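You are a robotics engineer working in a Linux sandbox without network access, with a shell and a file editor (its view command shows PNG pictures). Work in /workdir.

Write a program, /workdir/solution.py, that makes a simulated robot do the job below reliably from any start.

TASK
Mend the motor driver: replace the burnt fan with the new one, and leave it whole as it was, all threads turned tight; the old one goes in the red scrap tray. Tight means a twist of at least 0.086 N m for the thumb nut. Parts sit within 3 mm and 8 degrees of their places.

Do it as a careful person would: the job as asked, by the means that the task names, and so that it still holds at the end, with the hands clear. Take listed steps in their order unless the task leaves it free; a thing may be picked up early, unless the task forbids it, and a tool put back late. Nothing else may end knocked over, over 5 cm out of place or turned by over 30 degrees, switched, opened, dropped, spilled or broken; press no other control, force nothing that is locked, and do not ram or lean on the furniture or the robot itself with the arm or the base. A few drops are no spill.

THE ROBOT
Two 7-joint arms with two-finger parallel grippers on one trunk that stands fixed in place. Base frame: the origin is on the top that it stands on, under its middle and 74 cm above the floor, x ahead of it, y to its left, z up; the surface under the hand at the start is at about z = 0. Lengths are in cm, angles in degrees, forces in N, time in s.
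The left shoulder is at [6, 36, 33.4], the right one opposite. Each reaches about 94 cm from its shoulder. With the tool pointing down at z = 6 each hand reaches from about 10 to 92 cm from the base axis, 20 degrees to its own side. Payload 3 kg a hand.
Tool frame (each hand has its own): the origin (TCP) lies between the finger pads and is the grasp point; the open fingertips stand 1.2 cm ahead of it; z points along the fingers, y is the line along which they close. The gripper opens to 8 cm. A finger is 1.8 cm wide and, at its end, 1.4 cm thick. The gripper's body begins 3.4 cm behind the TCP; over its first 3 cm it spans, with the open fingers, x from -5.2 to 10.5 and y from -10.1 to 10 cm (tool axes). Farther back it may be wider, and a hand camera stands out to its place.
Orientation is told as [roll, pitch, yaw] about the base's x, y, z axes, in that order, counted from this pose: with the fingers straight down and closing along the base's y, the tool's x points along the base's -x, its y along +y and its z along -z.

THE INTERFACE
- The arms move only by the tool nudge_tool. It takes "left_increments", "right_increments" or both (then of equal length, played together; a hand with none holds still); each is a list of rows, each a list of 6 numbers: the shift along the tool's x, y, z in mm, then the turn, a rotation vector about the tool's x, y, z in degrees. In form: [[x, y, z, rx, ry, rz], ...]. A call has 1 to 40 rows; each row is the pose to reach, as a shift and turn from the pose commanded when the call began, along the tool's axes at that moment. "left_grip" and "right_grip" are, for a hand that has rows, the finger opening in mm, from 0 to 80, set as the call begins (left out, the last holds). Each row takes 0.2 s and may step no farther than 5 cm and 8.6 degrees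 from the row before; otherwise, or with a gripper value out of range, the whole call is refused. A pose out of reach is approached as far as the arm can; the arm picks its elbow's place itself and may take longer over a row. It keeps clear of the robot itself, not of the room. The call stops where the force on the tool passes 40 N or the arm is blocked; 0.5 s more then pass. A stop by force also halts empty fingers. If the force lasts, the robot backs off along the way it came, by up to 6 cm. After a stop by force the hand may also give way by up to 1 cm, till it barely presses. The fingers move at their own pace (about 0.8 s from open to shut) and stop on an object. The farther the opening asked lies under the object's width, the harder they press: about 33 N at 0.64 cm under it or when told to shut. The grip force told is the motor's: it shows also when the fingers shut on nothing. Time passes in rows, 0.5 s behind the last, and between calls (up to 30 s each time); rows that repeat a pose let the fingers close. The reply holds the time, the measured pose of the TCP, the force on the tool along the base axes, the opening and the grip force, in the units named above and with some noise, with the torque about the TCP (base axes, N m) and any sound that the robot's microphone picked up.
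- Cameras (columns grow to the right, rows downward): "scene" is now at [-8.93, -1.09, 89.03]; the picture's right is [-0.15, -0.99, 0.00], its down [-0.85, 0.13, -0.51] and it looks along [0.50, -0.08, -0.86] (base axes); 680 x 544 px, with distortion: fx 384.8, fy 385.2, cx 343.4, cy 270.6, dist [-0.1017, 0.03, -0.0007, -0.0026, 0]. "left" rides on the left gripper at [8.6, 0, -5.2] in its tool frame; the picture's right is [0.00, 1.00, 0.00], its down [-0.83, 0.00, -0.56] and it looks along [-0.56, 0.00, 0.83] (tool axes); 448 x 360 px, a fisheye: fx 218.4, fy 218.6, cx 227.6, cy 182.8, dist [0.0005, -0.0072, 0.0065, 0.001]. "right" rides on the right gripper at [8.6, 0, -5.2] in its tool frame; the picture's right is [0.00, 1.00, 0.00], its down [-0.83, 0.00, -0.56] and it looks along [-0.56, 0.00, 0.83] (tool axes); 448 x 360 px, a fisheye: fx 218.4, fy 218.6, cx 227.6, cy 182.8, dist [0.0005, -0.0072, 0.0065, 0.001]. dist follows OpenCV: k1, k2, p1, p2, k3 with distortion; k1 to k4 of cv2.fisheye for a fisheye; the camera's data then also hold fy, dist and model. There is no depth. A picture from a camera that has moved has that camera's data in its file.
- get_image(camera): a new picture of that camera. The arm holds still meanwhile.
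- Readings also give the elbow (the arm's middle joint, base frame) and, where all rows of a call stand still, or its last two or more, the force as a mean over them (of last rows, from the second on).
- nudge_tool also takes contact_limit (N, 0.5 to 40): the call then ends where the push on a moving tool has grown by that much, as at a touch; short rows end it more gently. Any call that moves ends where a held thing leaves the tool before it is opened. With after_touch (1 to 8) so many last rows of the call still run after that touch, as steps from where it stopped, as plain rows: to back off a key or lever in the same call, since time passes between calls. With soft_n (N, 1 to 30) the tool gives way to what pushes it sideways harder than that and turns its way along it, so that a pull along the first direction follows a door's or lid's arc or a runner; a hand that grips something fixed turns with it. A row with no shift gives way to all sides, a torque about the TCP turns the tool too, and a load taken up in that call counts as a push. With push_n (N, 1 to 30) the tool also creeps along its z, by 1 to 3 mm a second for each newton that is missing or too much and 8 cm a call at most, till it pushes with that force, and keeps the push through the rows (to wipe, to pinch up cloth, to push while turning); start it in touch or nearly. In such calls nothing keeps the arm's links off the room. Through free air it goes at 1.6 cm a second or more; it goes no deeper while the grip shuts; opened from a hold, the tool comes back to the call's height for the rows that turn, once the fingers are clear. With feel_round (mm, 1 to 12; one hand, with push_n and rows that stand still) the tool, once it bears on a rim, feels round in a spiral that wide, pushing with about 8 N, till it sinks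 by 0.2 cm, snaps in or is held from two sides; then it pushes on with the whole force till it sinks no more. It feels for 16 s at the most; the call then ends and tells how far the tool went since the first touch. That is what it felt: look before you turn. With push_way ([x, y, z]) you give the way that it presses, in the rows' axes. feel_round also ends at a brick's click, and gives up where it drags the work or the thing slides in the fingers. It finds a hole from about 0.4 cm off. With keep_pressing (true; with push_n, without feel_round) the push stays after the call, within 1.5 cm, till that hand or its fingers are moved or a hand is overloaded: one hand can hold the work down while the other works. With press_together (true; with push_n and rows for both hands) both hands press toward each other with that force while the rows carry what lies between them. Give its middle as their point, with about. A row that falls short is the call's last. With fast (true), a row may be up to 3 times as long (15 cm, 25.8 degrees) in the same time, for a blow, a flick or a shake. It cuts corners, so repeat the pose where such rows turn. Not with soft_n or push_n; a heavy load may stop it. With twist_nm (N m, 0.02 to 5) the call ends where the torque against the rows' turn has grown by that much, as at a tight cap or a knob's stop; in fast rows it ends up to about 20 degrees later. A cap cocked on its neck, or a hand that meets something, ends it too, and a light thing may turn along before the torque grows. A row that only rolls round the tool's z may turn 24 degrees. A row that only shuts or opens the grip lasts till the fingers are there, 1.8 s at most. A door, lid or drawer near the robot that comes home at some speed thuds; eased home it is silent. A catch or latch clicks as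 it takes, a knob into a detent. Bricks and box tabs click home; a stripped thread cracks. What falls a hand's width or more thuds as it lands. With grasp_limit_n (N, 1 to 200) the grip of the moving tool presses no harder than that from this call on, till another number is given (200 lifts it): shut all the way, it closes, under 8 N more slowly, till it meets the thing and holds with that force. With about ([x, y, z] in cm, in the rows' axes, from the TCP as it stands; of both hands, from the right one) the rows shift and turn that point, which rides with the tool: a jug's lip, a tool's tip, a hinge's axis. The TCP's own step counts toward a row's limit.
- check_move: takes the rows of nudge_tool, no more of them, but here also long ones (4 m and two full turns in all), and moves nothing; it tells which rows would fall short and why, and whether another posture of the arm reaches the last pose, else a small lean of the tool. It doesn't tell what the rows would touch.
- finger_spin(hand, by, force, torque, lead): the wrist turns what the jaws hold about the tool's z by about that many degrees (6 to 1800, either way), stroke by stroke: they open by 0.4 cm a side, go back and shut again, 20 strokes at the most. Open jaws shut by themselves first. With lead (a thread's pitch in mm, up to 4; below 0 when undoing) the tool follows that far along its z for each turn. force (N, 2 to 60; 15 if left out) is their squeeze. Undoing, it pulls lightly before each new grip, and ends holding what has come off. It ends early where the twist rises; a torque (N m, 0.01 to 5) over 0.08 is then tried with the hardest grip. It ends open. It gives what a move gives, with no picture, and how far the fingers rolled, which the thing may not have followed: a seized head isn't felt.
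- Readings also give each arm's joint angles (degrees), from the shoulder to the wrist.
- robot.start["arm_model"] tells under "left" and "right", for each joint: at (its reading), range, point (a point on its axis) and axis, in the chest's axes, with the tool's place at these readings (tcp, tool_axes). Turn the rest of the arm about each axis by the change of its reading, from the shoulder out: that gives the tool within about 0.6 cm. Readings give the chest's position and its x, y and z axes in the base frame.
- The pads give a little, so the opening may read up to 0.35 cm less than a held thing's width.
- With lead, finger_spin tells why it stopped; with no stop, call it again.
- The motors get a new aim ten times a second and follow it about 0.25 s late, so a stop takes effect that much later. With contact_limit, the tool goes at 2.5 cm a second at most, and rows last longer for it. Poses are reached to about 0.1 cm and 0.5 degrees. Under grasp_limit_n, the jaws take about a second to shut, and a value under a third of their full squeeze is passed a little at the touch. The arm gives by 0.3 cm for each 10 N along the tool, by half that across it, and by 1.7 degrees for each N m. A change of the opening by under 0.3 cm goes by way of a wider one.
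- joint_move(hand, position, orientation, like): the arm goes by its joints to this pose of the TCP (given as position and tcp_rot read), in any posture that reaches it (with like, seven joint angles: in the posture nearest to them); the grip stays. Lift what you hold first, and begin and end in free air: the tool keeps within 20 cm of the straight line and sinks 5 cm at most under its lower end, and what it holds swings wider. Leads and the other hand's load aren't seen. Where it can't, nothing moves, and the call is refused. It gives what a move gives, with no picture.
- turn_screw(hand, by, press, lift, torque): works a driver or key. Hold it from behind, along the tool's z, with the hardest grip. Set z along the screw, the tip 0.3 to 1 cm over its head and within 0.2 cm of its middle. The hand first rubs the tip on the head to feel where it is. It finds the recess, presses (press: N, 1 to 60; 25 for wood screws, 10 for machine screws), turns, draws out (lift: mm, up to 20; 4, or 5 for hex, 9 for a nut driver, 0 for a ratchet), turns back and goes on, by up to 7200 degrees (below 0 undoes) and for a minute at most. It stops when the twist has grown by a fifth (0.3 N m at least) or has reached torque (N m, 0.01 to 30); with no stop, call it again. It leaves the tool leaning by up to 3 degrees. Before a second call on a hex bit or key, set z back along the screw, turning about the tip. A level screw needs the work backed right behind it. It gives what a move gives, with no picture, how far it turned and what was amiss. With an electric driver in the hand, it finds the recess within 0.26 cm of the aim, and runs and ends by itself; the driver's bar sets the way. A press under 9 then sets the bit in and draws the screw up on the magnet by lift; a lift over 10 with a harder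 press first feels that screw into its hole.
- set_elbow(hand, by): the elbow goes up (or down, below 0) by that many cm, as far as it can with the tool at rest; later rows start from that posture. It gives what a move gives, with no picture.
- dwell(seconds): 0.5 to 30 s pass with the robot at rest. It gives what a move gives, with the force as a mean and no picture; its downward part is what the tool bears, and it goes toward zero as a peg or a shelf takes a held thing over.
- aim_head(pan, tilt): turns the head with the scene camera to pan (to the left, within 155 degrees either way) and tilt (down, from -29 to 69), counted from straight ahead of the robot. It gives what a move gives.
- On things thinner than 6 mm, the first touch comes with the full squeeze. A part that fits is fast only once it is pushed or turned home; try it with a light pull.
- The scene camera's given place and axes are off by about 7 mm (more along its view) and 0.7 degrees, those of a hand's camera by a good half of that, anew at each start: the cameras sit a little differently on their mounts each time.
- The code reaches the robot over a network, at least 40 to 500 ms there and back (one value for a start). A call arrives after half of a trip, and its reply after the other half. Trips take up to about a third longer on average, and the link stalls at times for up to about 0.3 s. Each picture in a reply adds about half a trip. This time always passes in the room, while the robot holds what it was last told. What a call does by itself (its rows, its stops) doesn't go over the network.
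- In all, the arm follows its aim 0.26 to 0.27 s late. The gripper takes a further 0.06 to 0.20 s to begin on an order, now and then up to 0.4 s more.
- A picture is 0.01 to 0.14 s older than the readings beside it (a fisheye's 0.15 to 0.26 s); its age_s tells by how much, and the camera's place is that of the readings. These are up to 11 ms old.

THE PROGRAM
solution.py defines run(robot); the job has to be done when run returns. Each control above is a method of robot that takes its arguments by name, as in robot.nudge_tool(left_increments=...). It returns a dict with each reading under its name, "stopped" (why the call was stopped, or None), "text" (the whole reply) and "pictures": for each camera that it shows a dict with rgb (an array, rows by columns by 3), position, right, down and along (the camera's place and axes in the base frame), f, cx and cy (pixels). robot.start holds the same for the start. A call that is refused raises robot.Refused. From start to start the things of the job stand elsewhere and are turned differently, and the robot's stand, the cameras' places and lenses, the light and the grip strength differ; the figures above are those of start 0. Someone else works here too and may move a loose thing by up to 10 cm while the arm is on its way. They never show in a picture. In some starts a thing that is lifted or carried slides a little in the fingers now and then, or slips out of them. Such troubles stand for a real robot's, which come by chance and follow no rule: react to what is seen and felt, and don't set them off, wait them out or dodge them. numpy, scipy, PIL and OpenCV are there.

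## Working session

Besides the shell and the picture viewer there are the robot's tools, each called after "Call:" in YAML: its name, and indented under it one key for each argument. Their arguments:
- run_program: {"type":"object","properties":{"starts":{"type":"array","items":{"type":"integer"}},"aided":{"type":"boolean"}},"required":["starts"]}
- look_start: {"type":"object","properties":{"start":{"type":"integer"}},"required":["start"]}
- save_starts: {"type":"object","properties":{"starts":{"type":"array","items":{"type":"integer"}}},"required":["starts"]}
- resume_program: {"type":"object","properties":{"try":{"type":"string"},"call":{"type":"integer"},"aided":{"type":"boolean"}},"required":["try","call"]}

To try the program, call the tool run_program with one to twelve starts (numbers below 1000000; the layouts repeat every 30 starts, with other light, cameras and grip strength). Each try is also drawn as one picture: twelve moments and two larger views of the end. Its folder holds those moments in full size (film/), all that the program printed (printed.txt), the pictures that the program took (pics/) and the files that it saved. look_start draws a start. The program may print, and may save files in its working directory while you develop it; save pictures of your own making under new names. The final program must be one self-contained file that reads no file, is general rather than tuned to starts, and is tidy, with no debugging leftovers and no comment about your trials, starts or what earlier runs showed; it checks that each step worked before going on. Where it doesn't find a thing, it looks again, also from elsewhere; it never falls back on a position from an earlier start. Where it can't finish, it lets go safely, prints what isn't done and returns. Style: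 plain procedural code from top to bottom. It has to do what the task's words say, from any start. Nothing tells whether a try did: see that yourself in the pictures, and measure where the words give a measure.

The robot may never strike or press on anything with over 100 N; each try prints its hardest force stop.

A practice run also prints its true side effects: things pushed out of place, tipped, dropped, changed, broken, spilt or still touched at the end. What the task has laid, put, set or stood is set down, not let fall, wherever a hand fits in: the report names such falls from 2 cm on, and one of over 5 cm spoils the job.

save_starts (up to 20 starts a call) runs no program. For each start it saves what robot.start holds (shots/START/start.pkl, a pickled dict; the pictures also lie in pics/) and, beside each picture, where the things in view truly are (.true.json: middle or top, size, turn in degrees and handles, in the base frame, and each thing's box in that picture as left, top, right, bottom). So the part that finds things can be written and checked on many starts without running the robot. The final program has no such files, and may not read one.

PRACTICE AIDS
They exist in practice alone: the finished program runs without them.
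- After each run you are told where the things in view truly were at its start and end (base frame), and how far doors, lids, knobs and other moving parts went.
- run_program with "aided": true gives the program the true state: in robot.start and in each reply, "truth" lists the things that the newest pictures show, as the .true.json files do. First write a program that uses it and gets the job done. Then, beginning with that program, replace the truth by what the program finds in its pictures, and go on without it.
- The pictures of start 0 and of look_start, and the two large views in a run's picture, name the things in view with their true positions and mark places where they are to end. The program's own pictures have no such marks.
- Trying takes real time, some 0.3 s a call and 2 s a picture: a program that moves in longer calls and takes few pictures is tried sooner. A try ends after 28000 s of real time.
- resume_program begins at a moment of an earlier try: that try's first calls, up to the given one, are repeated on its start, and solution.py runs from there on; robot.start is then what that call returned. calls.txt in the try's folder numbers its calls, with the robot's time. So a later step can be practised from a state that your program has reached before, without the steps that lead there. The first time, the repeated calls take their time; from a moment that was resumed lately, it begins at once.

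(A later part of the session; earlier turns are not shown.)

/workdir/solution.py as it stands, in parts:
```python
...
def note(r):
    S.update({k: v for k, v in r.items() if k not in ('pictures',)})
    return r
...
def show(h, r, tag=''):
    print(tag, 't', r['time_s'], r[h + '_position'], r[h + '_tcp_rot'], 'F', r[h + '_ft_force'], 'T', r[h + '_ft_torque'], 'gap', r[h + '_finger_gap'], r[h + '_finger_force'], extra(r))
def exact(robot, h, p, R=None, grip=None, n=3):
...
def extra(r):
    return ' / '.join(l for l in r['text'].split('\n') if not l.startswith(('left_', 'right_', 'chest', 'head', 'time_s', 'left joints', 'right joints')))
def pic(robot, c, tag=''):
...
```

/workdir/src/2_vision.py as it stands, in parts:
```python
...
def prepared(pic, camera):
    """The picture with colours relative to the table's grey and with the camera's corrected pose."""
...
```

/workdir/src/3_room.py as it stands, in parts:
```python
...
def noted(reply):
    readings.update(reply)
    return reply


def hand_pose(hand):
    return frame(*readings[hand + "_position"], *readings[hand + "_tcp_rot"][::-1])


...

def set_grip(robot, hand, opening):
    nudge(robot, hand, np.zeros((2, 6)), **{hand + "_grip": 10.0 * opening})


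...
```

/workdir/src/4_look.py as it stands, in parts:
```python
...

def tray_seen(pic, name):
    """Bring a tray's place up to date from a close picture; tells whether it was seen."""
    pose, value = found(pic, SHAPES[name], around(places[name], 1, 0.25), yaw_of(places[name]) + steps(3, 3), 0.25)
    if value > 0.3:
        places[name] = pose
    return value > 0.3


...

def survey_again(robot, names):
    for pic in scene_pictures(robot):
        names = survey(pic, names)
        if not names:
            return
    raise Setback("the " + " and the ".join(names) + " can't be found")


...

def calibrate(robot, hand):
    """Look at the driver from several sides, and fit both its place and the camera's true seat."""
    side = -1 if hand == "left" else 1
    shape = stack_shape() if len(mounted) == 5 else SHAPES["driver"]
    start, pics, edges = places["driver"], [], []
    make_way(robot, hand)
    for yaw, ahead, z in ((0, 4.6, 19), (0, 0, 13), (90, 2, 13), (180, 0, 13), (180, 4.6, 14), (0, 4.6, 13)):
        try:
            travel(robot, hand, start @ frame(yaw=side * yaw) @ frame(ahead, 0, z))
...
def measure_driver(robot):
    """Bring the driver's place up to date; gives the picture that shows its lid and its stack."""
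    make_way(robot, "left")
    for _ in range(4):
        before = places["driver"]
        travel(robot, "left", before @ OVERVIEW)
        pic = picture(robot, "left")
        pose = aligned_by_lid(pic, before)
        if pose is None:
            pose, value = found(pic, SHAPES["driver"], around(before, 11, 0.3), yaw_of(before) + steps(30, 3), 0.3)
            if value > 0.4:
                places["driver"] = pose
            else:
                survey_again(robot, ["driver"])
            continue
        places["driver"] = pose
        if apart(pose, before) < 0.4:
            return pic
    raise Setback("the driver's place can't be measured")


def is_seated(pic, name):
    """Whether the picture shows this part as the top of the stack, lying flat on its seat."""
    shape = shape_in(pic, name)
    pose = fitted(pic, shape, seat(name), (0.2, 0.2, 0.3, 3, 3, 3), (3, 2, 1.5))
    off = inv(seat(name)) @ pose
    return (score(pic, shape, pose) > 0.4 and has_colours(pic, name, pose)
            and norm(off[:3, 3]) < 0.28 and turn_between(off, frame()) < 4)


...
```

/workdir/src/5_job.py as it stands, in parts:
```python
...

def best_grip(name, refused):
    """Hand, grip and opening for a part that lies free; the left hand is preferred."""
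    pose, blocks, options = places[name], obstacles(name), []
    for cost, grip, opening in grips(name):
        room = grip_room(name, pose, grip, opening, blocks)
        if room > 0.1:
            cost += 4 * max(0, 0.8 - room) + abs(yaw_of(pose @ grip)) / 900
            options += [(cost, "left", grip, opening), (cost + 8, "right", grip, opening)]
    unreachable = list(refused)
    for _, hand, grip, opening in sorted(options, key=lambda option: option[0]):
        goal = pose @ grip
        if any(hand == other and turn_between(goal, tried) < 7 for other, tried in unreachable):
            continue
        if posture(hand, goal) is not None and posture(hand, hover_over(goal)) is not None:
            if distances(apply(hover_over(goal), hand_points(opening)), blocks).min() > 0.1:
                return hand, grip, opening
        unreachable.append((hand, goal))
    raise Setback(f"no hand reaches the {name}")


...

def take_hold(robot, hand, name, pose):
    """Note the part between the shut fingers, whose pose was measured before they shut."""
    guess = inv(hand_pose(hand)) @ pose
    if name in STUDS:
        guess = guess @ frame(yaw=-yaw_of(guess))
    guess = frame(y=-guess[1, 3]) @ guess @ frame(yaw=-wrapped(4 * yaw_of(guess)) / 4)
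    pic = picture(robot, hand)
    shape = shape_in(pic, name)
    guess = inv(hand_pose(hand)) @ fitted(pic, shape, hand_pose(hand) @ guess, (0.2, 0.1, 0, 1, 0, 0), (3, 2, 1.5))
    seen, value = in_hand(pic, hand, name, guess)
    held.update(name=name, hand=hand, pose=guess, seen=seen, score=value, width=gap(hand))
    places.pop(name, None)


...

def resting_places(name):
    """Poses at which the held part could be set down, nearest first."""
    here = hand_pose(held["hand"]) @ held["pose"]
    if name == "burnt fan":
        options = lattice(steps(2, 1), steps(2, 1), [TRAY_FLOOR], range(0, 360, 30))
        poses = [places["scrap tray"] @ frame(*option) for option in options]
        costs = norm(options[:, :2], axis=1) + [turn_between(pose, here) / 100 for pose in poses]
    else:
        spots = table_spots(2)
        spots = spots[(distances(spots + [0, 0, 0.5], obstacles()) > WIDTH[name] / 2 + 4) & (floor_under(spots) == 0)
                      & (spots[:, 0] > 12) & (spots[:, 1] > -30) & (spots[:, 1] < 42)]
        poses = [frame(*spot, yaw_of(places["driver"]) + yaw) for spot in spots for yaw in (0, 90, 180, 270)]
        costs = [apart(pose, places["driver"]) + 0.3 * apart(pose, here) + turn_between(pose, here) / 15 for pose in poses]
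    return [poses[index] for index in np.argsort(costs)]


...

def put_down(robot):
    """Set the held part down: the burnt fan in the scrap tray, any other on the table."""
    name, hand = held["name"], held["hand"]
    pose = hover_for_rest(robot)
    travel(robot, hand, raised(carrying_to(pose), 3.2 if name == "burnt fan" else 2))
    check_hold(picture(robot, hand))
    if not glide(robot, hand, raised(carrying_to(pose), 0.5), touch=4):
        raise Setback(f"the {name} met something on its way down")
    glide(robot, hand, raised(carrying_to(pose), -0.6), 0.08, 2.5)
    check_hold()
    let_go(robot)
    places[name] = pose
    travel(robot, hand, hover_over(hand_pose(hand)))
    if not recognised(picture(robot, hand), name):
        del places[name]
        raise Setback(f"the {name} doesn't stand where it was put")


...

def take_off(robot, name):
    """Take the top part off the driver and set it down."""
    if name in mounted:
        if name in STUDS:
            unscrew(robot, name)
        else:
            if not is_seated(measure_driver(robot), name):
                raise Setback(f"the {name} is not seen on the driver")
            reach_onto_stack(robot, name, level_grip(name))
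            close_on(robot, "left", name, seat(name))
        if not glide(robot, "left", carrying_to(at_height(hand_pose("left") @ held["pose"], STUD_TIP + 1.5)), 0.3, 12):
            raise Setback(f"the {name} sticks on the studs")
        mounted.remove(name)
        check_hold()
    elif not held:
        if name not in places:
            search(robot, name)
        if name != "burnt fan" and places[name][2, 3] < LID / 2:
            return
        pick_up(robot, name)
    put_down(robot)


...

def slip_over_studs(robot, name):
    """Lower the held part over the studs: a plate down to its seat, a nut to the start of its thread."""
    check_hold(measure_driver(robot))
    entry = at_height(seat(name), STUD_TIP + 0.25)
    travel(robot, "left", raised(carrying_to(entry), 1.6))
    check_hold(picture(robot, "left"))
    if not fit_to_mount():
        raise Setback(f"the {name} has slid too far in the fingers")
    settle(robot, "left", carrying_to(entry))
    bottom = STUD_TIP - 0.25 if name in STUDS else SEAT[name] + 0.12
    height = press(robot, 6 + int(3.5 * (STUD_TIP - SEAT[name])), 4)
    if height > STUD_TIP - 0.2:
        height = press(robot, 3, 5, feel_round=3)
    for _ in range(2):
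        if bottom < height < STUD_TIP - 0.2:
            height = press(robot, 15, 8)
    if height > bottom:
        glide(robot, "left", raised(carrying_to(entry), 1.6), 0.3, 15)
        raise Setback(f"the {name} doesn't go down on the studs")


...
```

```bash
cd /workdir && cat > dev/log.py <<'E'


# ================= development logging
import time as _time, functools as _ft
_depth = [0]
def _v(T):
    return np.round(np.r_[T[:3, 3], Rotation.from_matrix(T[:3, :3]).as_euler("ZYX", degrees=True)], 2).tolist()
def _s(a):
    if isinstance(a, np.ndarray) and a.shape == (4, 4): return str(_v(a)).replace(' ', '')
    if isinstance(a, (tuple, list)) and len(a) < 5: return '(' + ' '.join(_s(b) for b in a) + ')'
    if isinstance(a, dict) and 'rgb' in a: return 'pic'
    if isinstance(a, (float, np.floating)): return '%.2f' % a
    if isinstance(a, (str, int, bool, np.bool_)) or a is None: return str(a)
    return ''
def _p(*a): print('%6.0f' % readings.get('time_s', 0), ' ' * _depth[0], *a, flush=True)
def _extra(r):
    return ' / '.join(l for l in r['text'].split('\n') if l and not l.startswith(('left_', 'right_', 'chest', 'head', 'time_s', 'left joints', 'right joints')))[:200]
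def _wrap(name, enter=False, state=None):
    f = globals()[name]
    @_ft.wraps(f)
    def g(*a, **k):
        args = ' '.join(filter(None, (_s(x) for x in a))) + ''.join(' %s=%s' % i for i in k.items())
        if enter: _p('>', name, args); _depth[0] += 1
        try: r = f(*a, **k)
        except Setback as e:
            _p('!', name, args, e); raise
        finally: _depth[0] -= enter
        if not enter or r is not None or state: _p(name, args, '->', _s(r), state(*a) if state else '')
        return r
    globals()[name] = g
def _hand(robot=None, h='left', *a):
    h = h if h in ('left', 'right') else 'left'
    return 'at %s gap %.2f F%s T%s %s' % (_s(hand_pose(h)), gap(h), readings[h + '_ft_force'], readings[h + '_ft_torque'][2], _extra(readings))
for _n in ('set_up', 'take_off', 'put_on', 'pick_up', 'put_down', 'search', 'survey_again', 'unscrew', 'slip_over_studs', 'tighten', 'calibrate'): _wrap(_n, True)
for _n in ('best_grip', 'resting_place', 'is_seated', 'is_bare', 'in_hand', 'spotted', 'aligned_by_lid', 'survey', 'park'): _wrap(_n)
_wrap('tray_seen', state=lambda p, n: _s(places[n]))
for _n in ('glide', 'press', 'spin', 'settle', 'travel', 'set_grip'): _wrap(_n, state=_hand)
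_wrap('take_hold', state=lambda *a: _s(held['pose']))
_picture = picture
_seen = {}
def picture(robot, camera):
    noted(robot.dwell(seconds=0.5))
    r = robot.get_image(camera=camera)
    out = []
    for t in r.get('truth', []):
        if 'centre' in t and 'rotor' not in t['name']:
            key = (t['name'], tuple(t['centre']), t['yaw'], t['tilt'])
            if key not in _seen: _seen[key] = 1; out.append('%s %s y%s t%s' % key)
    _seen['n'] = _seen.get('n', 0) + 1
    _p('picture', _seen['n'], camera, '; '.join(out))
    return prepared(r['pictures'][camera], camera)
_run = run
def run(robot):
    try: _run(robot)
    finally:
        print('cameras', {k: _s(v) for k, v in cameras.items() if k != 'lid'})
        print('\n'.join([' ' * 100] * 32))
E
cat > build.sh <<'E'
#!/bin/sh
cd /workdir
cat src/[0-9]_*.py > solution.py
[ "$1" = final ] || cat dev/log.py >> solution.py
[ -n "$2" ] && cat "$2" >> solution.py
python3 -m py_compile solution.py && python3 -m pyflakes solution.py 2>/dev/null; wc -l solution.py
E
chmod +x build.sh; ./build.sh dev
```

```text
1253 solution.py
```

Call:
run_program:
  starts: [2,5,7]
  aided: true

```text
start 2: the program ran to its end; ended at 259 s after 46 calls; force stops 0; side effects: driver nut is still touched; picture: runs/016_start2/film.png
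truly, at the start (base frame, cm): new fan middle [33.5, 7.7, 1.0], turned -178.0 degrees; dust filter middle [32.1, -8.7, 7.4], turned -90.0 degrees; fan guard middle [32.1, -8.7, 8.3], turned -90.0 degrees; thumb nut middle [30.1, -6.7, 9.5], turned -90.0 degrees; thumb nut middle [34.1, -10.7, 9.5], turned -90.0 degrees; burnt fan middle [31.7, -8.7, 6.0], turned -90.0 degrees; red scrap tray top [32.5, -30.7, 0.4], turned -97.0 degrees; motor driver leaflet middle [56.5, -17.9, 13.3], turned -83.0 degrees; scrap tray middle [32.5, -30.7, 1.5], turned -97.0 degrees; new fan rotor middle [33.5, 7.3, 1.0], turned to -0.0 degrees (shut 0.0, open 360.0); spares tray middle [32.1, 20.3, 0.7], turned -114.0 degrees; motor driver middle [31.0, -6.2, 4.8], turned -90.0 degrees
truly, at the end (base frame, cm): new fan middle [33.5, 7.7, 1.0], turned -178.0 degrees; dust filter middle [32.0, -8.6, 7.4], turned -91.0 degrees; fan guard middle [32.0, -8.6, 8.3], turned -91.0 degrees; thumb nut middle [30.0, -6.6, 12.5], turned -15.0 degrees; thumb nut middle [33.9, -10.7, 9.5], turned -91.0 degrees; burnt fan middle [31.6, -8.6, 6.0], turned -91.0 degrees; red scrap tray top [32.5, -30.7, 0.4], turned -97.0 degrees; motor driver middle [30.9, -6.1, 4.8], turned -91.0 degrees; scrap tray middle [32.5, -30.7, 1.5], turned -97.0 degrees; motor driver leaflet middle [56.5, -17.9, 13.3], turned -83.0 degrees; spares tray middle [32.1, 20.3, 0.7], turned -114.0 degrees
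truly, parts that move: new fan rotor turns from 0 (shut) to 360 (open) degrees: -0 at the start, -0 to -0 on the way, -0 at the end

start 5: the program ran to its end; ended at 507 s after 106 calls; force stops 0; side effects: none; picture: runs/016_start5/film.png
truly, at the start (base frame, cm): new fan middle [37.1, 23.8, 1.0], turned -81.0 degrees; dust filter middle [32.1, 6.3, 7.4], turned -90.0 degrees; fan guard middle [32.1, 6.3, 8.3], turned -90.0 degrees; thumb nut middle [30.1, 8.3, 9.5], turned -90.0 degrees; thumb nut middle [34.1, 4.3, 9.5], turned -90.0 degrees; burnt fan middle [31.7, 6.3, 6.0], turned -90.0 degrees; red scrap tray top [27.4, -19.7, 0.4], turned -67.0 degrees; motor driver leaflet middle [58.6, 8.8, 13.3], turned -100.0 degrees; new fan rotor middle [37.5, 23.9, 1.0], turned to -0.0 degrees (shut 0.0, open 360.0); scrap tray middle [27.4, -19.7, 1.5], turned -67.0 degrees; spares tray middle [25.7, 36.6, 0.7], turned -98.0 degrees; motor driver middle [31.0, 8.8, 4.8], turned -90.0 degrees
truly, at the end (base frame, cm): new fan middle [37.1, 23.8, 1.0], turned -81.0 degrees; dust filter middle [32.0, 6.3, 7.5], turned -90.0 degrees; fan guard middle [13.9, -9.9, 0.5], turned -90.0 degrees; thumb nut middle [22.0, -3.9, 0.7], turned -2.0 degrees; thumb nut middle [40.1, -16.0, 0.7], turned -89.0 degrees; burnt fan middle [31.6, 6.3, 6.0], turned -90.0 degrees; red scrap tray top [27.4, -19.7, 0.4], turned -67.0 degrees; scrap tray middle [27.4, -19.7, 1.5], turned -67.0 degrees; motor driver middle [30.9, 8.8, 4.8], turned -90.0 degrees; new fan rotor middle [37.5, 23.9, 1.0], turned to -0.0 degrees (shut 0.0, open 360.0)
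truly, parts that move: new fan rotor turns from 0 (shut) to 360 (open) degrees: -0 at the start, -0 to -0 on the way, -0 at the end

start 7: the program ran to its end; ended at 602 s after 164 calls; force stops 0; side effects: none; picture: runs/016_start7/film.png
truly, at the start (base frame, cm): new fan middle [20.4, 22.1, 1.0], turned 89.0 degrees; dust filter middle [27.1, 6.3, 7.4], turned -90.0 degrees; fan guard middle [27.1, 6.3, 8.3], turned -90.0 degrees; thumb nut middle [25.1, 8.3, 9.5], turned -90.0 degrees; thumb nut middle [29.1, 4.3, 9.5], turned -90.0 degrees; burnt fan middle [26.7, 6.3, 6.0], turned -90.0 degrees; red scrap tray top [28.6, -22.1, 0.4], turned -67.0 degrees; motor driver leaflet middle [49.5, 15.5, 13.3], turned -92.0 degrees; scrap tray middle [28.6, -22.1, 1.5], turned -67.0 degrees; spares tray middle [20.8, 34.1, 0.7], turned -90.0 degrees; new fan rotor middle [20.0, 22.1, 1.0], turned to -0.0 degrees (shut 0.0, open 360.0); motor driver middle [26.0, 8.8, 4.8], turned -90.0 degrees
truly, at the end (base frame, cm): new fan middle [20.4, 22.1, 1.0], turned 89.0 degrees; dust filter middle [52.0, -20.1, 0.5], turned -90.0 degrees; fan guard middle [42.1, -18.1, 0.5], turned -90.0 degrees; thumb nut middle [23.9, -5.9, 0.7], turned -7.0 degrees; thumb nut middle [17.9, -10.0, 0.7], turned -91.0 degrees; burnt fan middle [28.2, -22.0, 1.4], turned -97.0 degrees; red scrap tray top [28.6, -22.1, 0.4], turned -67.0 degrees; burnt fan rotor middle [28.6, -22.1, 1.4], turned to 0.0 degrees (shut 0.0, open 360.0); scrap tray middle [28.6, -22.1, 1.5], turned -67.0 degrees; motor driver middle [26.0, 8.8, 4.8], turned -90.0 degrees; motor driver leaflet middle [49.5, 15.5, 13.3], turned -92.0 degrees
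truly, parts that move: new fan rotor turns from 0 (shut) to 360 (open) degrees: -0 at the start, -0 to -0 on the way, -0 at the end; burnt fan rotor turns from 0 (shut) to 360 (open) degrees: 0 at the start, 0 to 0 on the way, 0 at the end
```

```bash
cd /workdir; grep -v '^ *$' runs/016_start2/printed.txt | cut -c1-230 | tail -42; echo; grep -v '^ *$' runs/016_start5/printed.txt | cut -c1-200 | sed -n '22,200p' | tail -75
```

```text
   258   ! travel left [17.99,-18.01,13.0,90.13,-0.0,-0.0] the left hand has no clear way
   258   resting_place near nut (([22.0,-18.0,0.0,90.13,0.0,0.0] 2.50 20) ([20.0,-20.0,0.0,90.13,0.0,0.0] 2.50 20) ([18.0,-18.0,0.0,90.13,0.0,0.0] 2.50 20)) -> [22.0,-22.0,0.0,90.13,0.0,0.0] 
   258   ! travel left [21.99,-22.01,13.0,90.13,-0.0,-0.0] the left hand has no clear way
   258   resting_place near nut (([22.0,-18.0,0.0,90.13,0.0,0.0] 2.50 20) ([20.0,-20.0,0.0,90.13,0.0,0.0] 2.50 20) ([18.0,-18.0,0.0,90.13,0.0,0.0] 2.50 20) ([22.0,-22.0,0.0,90.13,0.0,0.0] 2.50 20)) -> [18.0,-10.0,0.0,0.13,0.0,0.0]
   258   ! travel left [17.99,-9.99,13.0,0.13,-0.0,-0.0] the left hand has no clear way
   258   resting_place near nut -> [14.0,-10.0,0.0,90.13,0.0,0.0] 
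   258   ! travel left [13.99,-10.01,13.0,90.13,-0.0,-0.0] the left hand has no clear way
   258   resting_place near nut -> [18.0,-14.0,0.0,0.13,0.0,0.0] 
   258   ! travel left [17.99,-13.99,13.0,0.13,-0.0,-0.0] the left hand has no clear way
   258   resting_place near nut -> [14.0,-14.0,0.0,90.13,0.0,0.0] 
   258   ! travel left [13.99,-14.01,13.0,90.13,-0.0,-0.0] the left hand has no clear way
   258   resting_place near nut -> [20.0,-18.0,0.0,0.13,0.0,0.0] 
   258   ! travel left [19.99,-17.99,13.0,0.13,-0.0,-0.0] the left hand has no clear way
   258   resting_place near nut -> [16.0,-12.0,0.0,0.13,0.0,0.0] 
   258   ! travel left [15.99,-11.99,13.0,0.13,-0.0,-0.0] the left hand has no clear way
   258   ! put_down  no free place is reached with the near nut
Trying again: no free place is reached with the near nut.
   258  > put_down 
   258   resting_place near nut () -> [22.0,-18.0,0.0,90.13,0.0,0.0] 
   258   ! travel left [21.99,-18.01,13.0,90.13,-0.0,-0.0] the left hand has no clear way
   258   resting_place near nut (([22.0,-18.0,0.0,90.13,0.0,0.0] 2.50 20)) -> [20.0,-20.0,0.0,90.13,0.0,0.0] 
   258   ! travel left [19.99,-20.01,13.0,90.13,-0.0,-0.0] the left hand has no clear way
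   258   resting_place near nut (([22.0,-18.0,0.0,90.13,0.0,0.0] 2.50 20) ([20.0,-20.0,0.0,90.13,0.0,0.0] 2.50 20)) -> [18.0,-18.0,0.0,90.13,0.0,0.0] 
   258   ! travel left [17.99,-18.01,13.0,90.13,-0.0,-0.0] the left hand has no clear way
   258   resting_place near nut (([22.0,-18.0,0.0,90.13,0.0,0.0] 2.50 20) ([20.0,-20.0,0.0,90.13,0.0,0.0] 2.50 20) ([18.0,-18.0,0.0,90.13,0.0,0.0] 2.50 20)) -> [22.0,-22.0,0.0,90.13,0.0,0.0] 
   258   ! travel left [21.99,-22.01,13.0,90.13,-0.0,-0.0] the left hand has no clear way
   258   resting_place near nut (([22.0,-18.0,0.0,90.13,0.0,0.0] 2.50 20) ([20.0,-20.0,0.0,90.13,0.0,0.0] 2.50 20) ([18.0,-18.0,0.0,90.13,0.0,0.0] 2.50 20) ([22.0,-22.0,0.0,90.13,0.0,0.0] 2.50 20)) -> [18.0,-10.0,0.0,0.13,0.0,0.0]
   258   ! travel left [17.99,-9.99,13.0,0.13,-0.0,-0.0] the left hand has no clear way
   258   resting_place near nut -> [14.0,-10.0,0.0,90.13,0.0,0.0] 
   258   ! travel left [13.99,-10.01,13.0,90.13,-0.0,-0.0] the left hand has no clear way
   258   resting_place near nut -> [18.0,-14.0,0.0,0.13,0.0,0.0] 
   258   ! travel left [17.99,-13.99,13.0,0.13,-0.0,-0.0] the left hand has no clear way
   258   resting_place near nut -> [14.0,-14.0,0.0,90.13,0.0,0.0] 
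   258   ! travel left [13.99,-14.01,13.0,90.13,-0.0,-0.0] the left hand has no clear way
   258   resting_place near nut -> [20.0,-18.0,0.0,0.13,0.0,0.0] 
   258   ! travel left [19.99,-17.99,13.0,0.13,-0.0,-0.0] the left hand has no clear way
   258   resting_place near nut -> [16.0,-12.0,0.0,0.13,0.0,0.0] 
   258   ! travel left [15.99,-11.99,13.0,0.13,-0.0,-0.0] the left hand has no clear way
   258   ! put_down  no free place is reached with the near nut
Trying again: no free place is reached with the near nut.
Not done: take_off near nut
cameras {'left': '[0.01,0.16,0.01,0.22,0.11,-0.31]', 'scene': '[-0.27,1.2,-0.54,-0.0,0.0,-0.0]'}

   270   travel left [34.11,4.25,13.0,-0.14,-0.0,0.0] -> None at [34.1,4.23,13.0,0.0,-0.1,0.1] gap 3.27 F[-0.3, 0.8, -0.2] T-0.04 
   272   settle left [34.11,4.25,11.95,-0.14,-0.0,0.0] -> None at [34.13,4.24,12.08,0.0,-0.1,0.0] gap 3.27 F[0.4, 0.6, 1.6] T0.02 
   274   glide left [34.11,4.25,10.25,-0.14,-0.0,0.0] 0.30 4 -> True at [34.03,4.28,10.29,0.0,-0.1,0.0] gap 3.27 F[1.0, -0.5, -0.8] T0.01 
   347   spin -1800 force=35 ->  at [34.01,4.29,10.45,49.4,0.0,-0.4] gap 3.15 F[0.2, -0.9, -0.4] T0.01 fingers rolled: -950.0 / strokes: 6
   421   spin -1800 force=35 ->  at [34.0,4.27,10.59,49.2,-0.7,-0.1] gap 3.15 F[-0.2, 0.2, -0.3] T0.0 fingers rolled: -900.0 / strokes: 6
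   452   spin -1800 force=35 -> it has come off its thread and is still held at [33.96,4.29,11.2,49.3,-0.8,-0.2] gap 1.96 F[0.2, -0.8, -0.6] T0.0 fingers rolled: -360.0 / strokes: 3 / stopped: it has 
   453   picture 14 left dust filter (32.0, 6.3, 7.5) y-90.0 t0; fan guard (32.0, 6.3, 8.4) y-90.0 t0; thumb nut (34.0, 4.3, 10.4) y-40.0 t1; motor driver (30.9, 8.8, 4.8) y-90.0 t0
   453   in_hand pic left far nut [0.09,-0.1,-1.45,-0.0,0.0,0.0] -> ([0.1,-0.1,-1.45,0.0,1.04,-0.08] 0.76) 
   453   take_hold left far nut [33.98,4.3,9.75,49.3,-0.8,-0.2] -> None [0.09,-0.1,-1.45,-0.0,0.0,0.0]
   455  glide left [33.96,4.29,12.55,49.3,-0.8,-0.2] 0.30 12 -> True at [33.96,4.28,12.59,49.3,-0.8,-0.2] gap 1.98 F[0.0, 1.0, -0.5] T0.01 
   455  > put_down 
   455   resting_place far nut () -> [36.0,-10.0,0.0,-0.14,0.0,0.0] 
   458   travel left [35.91,-9.9,13.0,-0.14,-0.0,-0.0] -> None at [35.94,-9.93,12.96,-0.2,0.1,-0.1] gap 1.98 F[0.0, -0.7, -0.1] T0.02 
   459   picture 15 left thumb nut (36.0, -9.9, 12.2) y-89.0 t1
   459   in_hand pic left far nut [0.1,-0.1,-1.45,0.0,1.04,-0.08] -> ([0.04,-0.05,-1.46,0.0,1.49,-0.2] 0.73) 
   459   is_bare pic [36.0,-10.0,0.0,-0.14,0.0,0.0] -> False 
   459   resting_place far nut (([36.0,-10.0,0.0,-0.14,0.0,0.0] 7 360)) -> [40.0,-16.0,0.0,-0.14,0.0,0.0] 
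   462   travel left [39.96,-15.96,13.0,-0.14,-0.45,0.11] -> None at [40.0,-15.98,13.0,-0.1,-0.3,0.2] gap 1.98 F[1.2, -0.6, -0.4] T0.0 
   463   picture 16 left thumb nut (40.0, -16.0, 12.3) y-89.0 t0
   463   in_hand pic left far nut [0.04,-0.05,-1.46,0.0,1.49,-0.2] -> ([0.02,-0.05,-1.4,0.0,0.96,-0.21] 0.70) 
   463   is_bare pic [40.0,-16.0,0.0,-0.14,0.0,0.0] -> True 
   464   travel left [39.99,-15.96,3.4,-0.14,0.07,0.13] -> None at [40.0,-15.96,3.45,-0.1,0.1,-0.1] gap 1.98 F[0.1, -0.5, 0.2] T-0.01 
   466   picture 17 left thumb nut (40.0, -16.0, 2.7) y-89.0 t1
   466   in_hand pic left far nut [0.02,-0.05,-1.4,0.0,0.96,-0.21] -> ([0.02,-0.06,-1.44,0.0,0.75,-0.15] 0.71) 
   467   glide left [39.99,-15.96,1.9,-0.14,0.07,0.13] touch=4 -> True at [39.89,-15.98,1.87,-0.1,0.1,0.0] gap 1.98 F[0.7, -0.1, -0.5] T0.02 
   469   glide left [39.99,-15.96,0.8,-0.14,0.07,0.13] 0.08 2.50 -> False at [40.01,-16.0,1.45,-0.1,-0.0,0.5] gap 1.98 F[0.8, 0.2, -0.4] T-0.03 stopped in row 8 (left hand): the force on the tool chan
   471   set_grip left 3.08 -> None at [40.01,-16.0,1.44,-0.1,0.0,0.4] gap 3.05 F[-0.2, 0.4, -0.5] T-0.01 
   472   glide left [40.01,-16.0,4.44,-0.1,0.0,0.4] touch=15 -> True at [39.98,-15.94,4.42,-0.1,0.0,0.4] gap 3.05 F[0.6, 0.4, 0.2] T0.0 
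   474   travel left [39.98,-15.94,13.0,-0.1,0.0,0.4] -> None at [40.01,-15.98,13.02,-0.1,-0.1,0.4] gap 3.05 F[0.0, -0.6, -0.3] T-0.03 
   475   picture 18 left thumb nut (40.1, -16.0, 0.7) y-89.0 t0
   475   spotted pic far nut 0.15 -> [40.09,-16.04,-0.0,0.5,0.0,0.0] 
   475  park right -> None 
   477  travel left [36.72,9.24,13.0,-0.14,-0.0,0.0] -> None at [36.73,9.25,12.99,-0.2,0.2,0.1] gap 3.05 F[-0.4, -0.7, 0.0] T-0.03 
   478  picture 19 left 
   478  aligned_by_lid pic [32.11,6.26,0.0,-0.14,-0.0,0.0] -> [32.11,6.24,0.0,-0.31,-0.0,0.0] 
   478  is_seated pic guard -> True 
   480  set_grip left 6.20 -> None at [36.73,9.25,12.99,-0.2,0.1,0.0] gap 6.24 F[0.0, 0.6, 0.0] T0.01 
   481  travel left [32.11,6.24,13.0,-0.31,-0.0,0.0] -> None at [32.12,6.21,12.98,-0.2,0.0,0.0] gap 6.24 F[0.0, -0.1, 0.3] T-0.02 
   482  settle left [32.11,6.24,10.5,-0.31,-0.0,0.0] -> None at [32.14,6.25,10.52,-0.2,0.1,0.0] gap 6.24 F[0.0, -0.3, 0.3] T0.03 
   484  glide left [32.11,6.24,9.3,-0.31,-0.0,0.0] 0.30 4 -> True at [32.13,6.25,9.33,-0.2,0.1,0.0] gap 6.24 F[-0.2, 0.7, -0.5] T0.01 
   486  set_grip left 0 -> None at [32.13,6.25,9.34,-0.2,0.1,0.0] gap 4.88 F[-0.3, -0.6, 0.6] T0.0 
   487  picture 20 left 
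   487  in_hand pic left guard [-0.02,-0.07,-1.44,-0.18,-0.1,0.0] -> ([-0.01,-0.07,-1.44,-0.16,-0.25,0.03] 0.66) 
   487  take_hold left guard [32.11,6.24,7.9,-0.31,-0.0,0.0] -> None [-0.02,-0.07,-1.44,-0.18,-0.1,0.0]
   490  glide left [32.13,6.25,12.54,-0.2,0.1,0.0] 0.30 12 -> True at [32.13,6.25,12.43,-0.2,0.1,0.0] gap 4.88 F[0.0, 0.7, -0.1] T-0.02 
   490  > put_down 
   490   resting_place guard () -> [14.0,-10.0,0.0,-0.31,0.0,0.0] 
   493   travel left [14.02,-9.93,13.0,-0.13,0.1,-0.0] -> None at [13.97,-9.95,13.0,-0.3,0.1,0.0] gap 4.88 F[0.5, -0.1, -1.5] T0.03 
   494   picture 21 left fan guard (13.9, -9.9, 12.0) y-90.0 t0
   494   in_hand pic left guard [-0.01,-0.07,-1.44,-0.16,-0.25,0.03] -> ([-0.02,-0.03,-1.41,-0.21,-0.1,0.09] 0.84) 
   494   is_bare pic [14.0,-10.0,0.0,-0.13,0.0,0.0] -> True 
   496   travel left [14.02,-9.93,3.44,-0.13,0.1,-0.0] -> None at [14.03,-9.92,3.42,-0.3,0.1,-0.1] gap 4.88 F[0.2, 0.1, 0.4] T0.0 
   497   picture 22 left fan guard (13.9, -9.9, 2.5) y-90.0 t0
   497   in_hand pic left guard [-0.01,-0.07,-1.44,-0.16,-0.25,0.03] -> ([-0.04,-0.05,-1.42,-0.2,-0.14,0.05] 0.84) 
   498   glide left [14.02,-9.93,1.94,-0.13,0.1,-0.0] touch=4 -> True at [14.09,-9.98,1.9,-0.2,0.1,0.0] gap 4.88 F[0.0, 0.3, -0.6] T-0.01 
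   501   glide left [14.02,-9.93,0.84,-0.13,0.1,-0.0] 0.08 2.50 -> False at [13.98,-9.92,1.42,0.3,0.1,0.0] gap 4.88 F[0.4, 0.8, 0.2] T0.0 stopped in row 9 (left hand): the force on the tool changed by
   502   set_grip left 5.98 -> None at [13.98,-9.91,1.41,0.3,0.1,0.0] gap 6.01 F[1.1, 0.1, -0.4] T0.0 
   504   glide left [13.98,-9.91,4.41,0.3,0.1,0.0] touch=15 -> True at [13.94,-9.91,4.4,0.3,0.1,0.0] gap 6.01 F[0.5, 0.3, 0.2] T0.0 
   505   travel left [13.94,-9.91,13.0,0.3,0.1,0.0] -> None at [13.95,-9.93,13.03,0.3,0.1,-0.1] gap 6.01 F[0.0, 1.2, -0.4] T-0.02 
   506   picture 23 left fan guard (13.9, -9.9, 0.5) y-90.0 t0
   506   spotted pic guard 0.15 -> [13.93,-9.99,-0.0,0.13,0.0,0.0] 
   506  park right -> None 
   506  ! travel left [36.73,9.21,13.0,-0.31,-0.0,0.0] the left hand has no clear way
Trying again: the left hand has no clear way.
   506  park right -> None 
   506  ! travel left [36.73,9.21,13.0,-0.31,-0.0,0.0] the left hand has no clear way
Trying again: the left hand has no clear way.
   506  park right -> None 
   506  ! travel left [36.73,9.21,13.0,-0.31,-0.0,0.0] the left hand has no clear way
Trying again: the left hand has no clear way.
   506  park right -> None 
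   506  ! travel left [36.73,9.21,13.0,-0.31,-0.0,0.0] the left hand has no clear way
Trying again: the left hand has no clear way.
Not done: take_off filter
cameras {'left': '[-0.37,0.09,0.28,0.11,0.23,0.34]', 'scene': '[1.33,-0.66,0.51,-0.0,0.0,-0.0]'}
```

```bash
cd /workdir && grep -v '^ *$' runs/016_start7/printed.txt | cut -c1-200 | grep -v -E "set_grip|park right|in_hand|settle|glide" | sed -n '1,22p'; echo ...;  grep -v '^ *$' runs/016_start7/printed.txt | cut -c1-200 | grep -v -E "set_grip|park right" | awk '$1>548' | head -70
```

```text
     0  > set_up 
     0   survey pic (driver leaflet scrap tray spares tray) -> () 
    11   spotted pic new fan 0.40 -> [19.44,21.15,-0.0,179.38,0.0,-0.0] 
    11   > calibrate left
    18    travel right [50.47,-11.5,38.09,0.0,0.0,0.0] -> None at [50.49,-11.54,38.07,0.0,0.0,0.0] gap 8.00 F[-0.6, -0.5, 0.6] T-0.01 
    20    travel right [42.0,-26.0,54.0,0.0,0.0,0.0] -> None at [42.06,-25.91,53.99,0.0,0.0,0.0] gap 8.00 F[0.7, 0.4, 0.2] T0.01 
    23    travel left [31.18,5.55,19.0,-0.48,-0.0,0.0] -> None at [31.24,5.54,18.96,-0.4,0.0,0.2] gap 8.02 F[0.2, -0.6, 0.3] T0.03 
    24    picture 1 left new fan (20.4, 22.1, 1.0) y89.0 t0; dust filter (27.1, 6.3, 7.4) y-90.0 t0; fan guard (27.1, 6.3, 8.3) y-90.0 t0; thumb nut (25.1, 8.3, 9.5) y-90.0 t0; thumb nut (29.1, 4.3, 9
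    27    travel left [27.73,6.3,13.0,-0.18,0.0,-0.0] -> None at [27.75,6.29,13.0,-0.4,0.0,0.1] gap 8.02 F[0.6, 0.2, 0.0] T-0.02 
    28    picture 2 left 
    31    travel left [27.73,4.3,13.0,-90.18,-0.0,-0.0] -> None at [27.76,4.31,12.99,-90.4,0.0,0.1] gap 8.02 F[1.0, 0.1, -1.5] T-0.01 
    33    picture 3 left 
    36    travel left [27.73,6.3,13.0,179.82,-0.0,0.0] -> None at [27.74,6.3,12.97,179.8,-0.1,0.2] gap 8.02 F[-0.6, 0.0, -0.5] T-0.05 
    38    picture 4 left 
    39    travel left [23.13,6.31,14.0,179.82,-0.0,0.0] -> None at [23.13,6.28,13.99,179.9,0.0,0.2] gap 8.02 F[-1.4, -0.3, 0.0] T0.01 
    41    picture 5 left 
    46    travel left [32.33,6.28,13.0,-0.18,0.0,-0.0] -> None at [32.29,6.24,13.01,-0.0,0.1,0.1] gap 8.02 F[0.0, 0.4, 0.1] T-0.03 
    47    picture 6 left 
    47   calibrate left -> [27.16,6.37,-0.0,-0.15,0.0,-0.0] 
    49   travel left [31.76,9.36,13.0,-0.15,0.0,-0.0] -> None at [31.75,9.4,12.98,-0.1,0.0,-0.1] gap 8.02 F[1.2, 0.1, -0.1] T0.04 
    51   picture 7 left 
    51  > unscrew near nut
...
   550   travel left [51.96,-20.02,13.0,0.0,0.0,-0.1] -> None at [51.94,-20.06,12.98,-0.0,-0.1,-0.1] gap 6.01 F[-0.7, 0.2, -0.1] T0.03 
   551   picture 27 left dust filter (52.0, -20.1, 0.5) y-90.0 t0
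   551   spotted pic filter 0.15 -> [52.09,-20.05,0.0,-0.61,-0.0,-0.0] 
   558  travel left [31.71,9.34,13.0,-0.41,0.0,-0.0] -> None at [31.73,9.35,13.03,-0.5,-0.1,0.1] gap 6.01 F[-0.2, 0.2, 0.0] T0.02 
   559  picture 28 left 
   559  aligned_by_lid pic [27.09,6.37,-0.0,-0.41,0.0,-0.0] -> [27.11,6.39,-0.0,-0.41,0.0,-0.0] 
   559  is_seated pic burnt fan -> True 
   563  travel left [27.11,6.39,13.0,-0.41,0.0,-0.0] -> None at [27.08,6.37,13.01,-0.5,-0.3,0.1] gap 6.25 F[0.2, 0.0, 0.1] T-0.02 
   567  settle left [27.11,6.39,9.0,-0.41,0.0,-0.0] -> None at [27.09,6.41,9.1,-0.5,-0.2,0.1] gap 6.25 F[-0.2, -0.3, 0.1] T0.0 
   569  glide left [27.11,6.39,6.7,-0.41,0.0,-0.0] 0.30 4 -> True at [27.11,6.32,6.77,-0.5,0.3,0.1] gap 6.25 F[-0.4, 0.7, 0.1] T-0.02 
   572  picture 29 left burnt fan (26.6, 6.3, 6.0) y-91.0 t0
   572  in_hand pic left burnt fan [0.02,0.06,-1.75,-0.18,-0.3,-0.1] -> ([0.06,0.07,-1.75,-0.12,-0.86,-0.03] 0.49) 
   572  take_hold left burnt fan [27.11,6.39,5.0,-0.41,0.0,-0.0] -> None [0.02,0.06,-1.75,-0.18,-0.3,-0.1]
   578  glide left [27.1,6.25,12.85,-0.5,0.3,0.1] 0.30 12 -> True at [27.09,6.4,12.79,-0.4,0.3,-0.1] gap 4.93 F[0.4, -0.4, -0.6] T-0.01 
   578  > put_down 
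   578   resting_place burnt fan () -> [28.33,-21.87,0.4,-7.14,-0.0,-0.0] 
   581   travel left [28.31,-21.93,13.0,-6.96,0.3,0.1] -> None at [28.33,-21.92,13.02,-7.1,0.5,0.0] gap 4.93 F[0.5, 0.7, -0.2] T0.04 
   582   picture 30 left burnt fan (27.8, -21.9, 12.2) y-97.0 t0
   582   in_hand pic left burnt fan [0.06,0.07,-1.75,-0.12,-0.86,-0.03] -> ([-0.04,0.09,-1.71,-0.26,-0.5,0.05] 0.71) 
   582   tray_seen pic scrap tray -> True [28.56,-22.02,0.0,23.01,-0.0,-0.0]
   584   travel left [28.63,-22.11,5.31,-6.67,-0.06,0.02] -> None at [28.63,-22.12,5.36,-6.5,-0.1,0.0] gap 4.93 F[0.1, -1.1, 0.3] T0.03 
   585   picture 31 left burnt fan (28.1, -22.1, 4.6) y-97.0 t0
   585   in_hand pic left burnt fan [-0.04,0.09,-1.71,-0.26,-0.5,0.05] -> ([-0.06,0.07,-1.72,-0.27,-0.39,0.1] 0.70) 
   587   glide left [28.63,-22.11,2.61,-6.67,-0.06,0.02] touch=4 -> True at [28.61,-22.14,2.6,-6.5,-0.1,0.0] gap 4.93 F[0.1, -0.5, -0.5] T-0.01 
   590   glide left [28.63,-22.11,1.51,-6.67,-0.06,0.02] 0.08 2.50 -> False at [28.61,-22.1,2.16,-7.0,0.0,0.1] gap 4.93 F[-0.5, -0.7, 0.2] T0.03 stopped in row 7 (left hand): the force on the tool cha
   593   glide left [28.61,-22.1,5.15,-7.0,0.0,0.1] touch=15 -> True at [28.69,-22.1,5.19,-7.0,0.0,0.1] gap 6.02 F[0.7, 1.0, 0.6] T0.0 
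   594   travel left [28.69,-22.1,13.0,-7.0,0.0,0.1] -> None at [28.7,-22.09,13.07,-7.0,-0.1,-0.0] gap 6.02 F[0.2, -0.1, 0.1] T0.02 
   596   picture 32 left burnt fan (28.2, -22.0, 1.4) y-97.0 t0
   596   spotted pic burnt fan 0.15 -> [28.61,-22.04,0.4,-7.09,-0.0,0.0] 
   596  > pick_up new fan
   596   best_grip new fan () -> (right [0.0,0.0,1.7,0.0,0.0,0.0] 5.60) 
   596   > calibrate right
   596    ! travel left [28.71,-22.08,38.0,-7.0,0.0,0.1] the left arm finds no way: it found no way there; nothing moved
   596    ! park left the left arm finds no way: it found no way there; nothing moved
   596    ! calibrate right the left arm finds no way: it found no way there; nothing moved
   596   ! pick_up new fan the left arm finds no way: it found no way there; nothing moved
Trying again: the left arm finds no way: it found no way there; nothing moved.
   596  > pick_up new fan
   596   best_grip new fan () -> (right [0.0,0.0,1.7,0.0,0.0,0.0] 5.60) 
   596   > calibrate right
   596    ! travel left [28.71,-22.08,38.0,-7.0,0.0,0.1] the left arm finds no way: it found no way there; nothing moved
   596    ! park left the left arm finds no way: it found no way there; nothing moved
   596    ! calibrate right the left arm finds no way: it found no way there; nothing moved
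   596   ! pick_up new fan the left arm finds no way: it found no way there; nothing moved
Trying again: the left arm finds no way: it found no way there; nothing moved.
   596  > pick_up new fan
   596   best_grip new fan () -> (right [0.0,0.0,1.7,0.0,0.0,0.0] 5.60) 
   596   > calibrate right
   596    ! travel left [28.71,-22.08,38.0,-7.0,0.0,0.1] the left arm finds no way: it found no way there; nothing moved
   596    ! park left the left arm finds no way: it found no way there; nothing moved
   596    ! calibrate right the left arm finds no way: it found no way there; nothing moved
   596   ! pick_up new fan the left arm finds no way: it found no way there; nothing moved
Trying again: the left arm finds no way: it found no way there; nothing moved.
   596  > pick_up new fan
   596   best_grip new fan () -> (right [0.0,0.0,1.7,0.0,0.0,0.0] 5.60) 
   596   > calibrate right
   596    ! travel left [28.71,-22.08,38.0,-7.0,0.0,0.1] the left arm finds no way: it found no way there; nothing moved
   596    ! park left the left arm finds no way: it found no way there; nothing moved
   596    ! calibrate right the left arm finds no way: it found no way there; nothing moved
   596   ! pick_up new fan the left arm finds no way: it found no way there; nothing moved
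Trying again: the left arm finds no way: it found no way there; nothing moved.
Not done: put_on new fan
cameras {'left': '[-0.05,-0.52,-0.28,0.08,0.22,-0.03]', 'scene': '[-0.71,-0.61,0.25,-0.0,0.0,-0.0]'}
```

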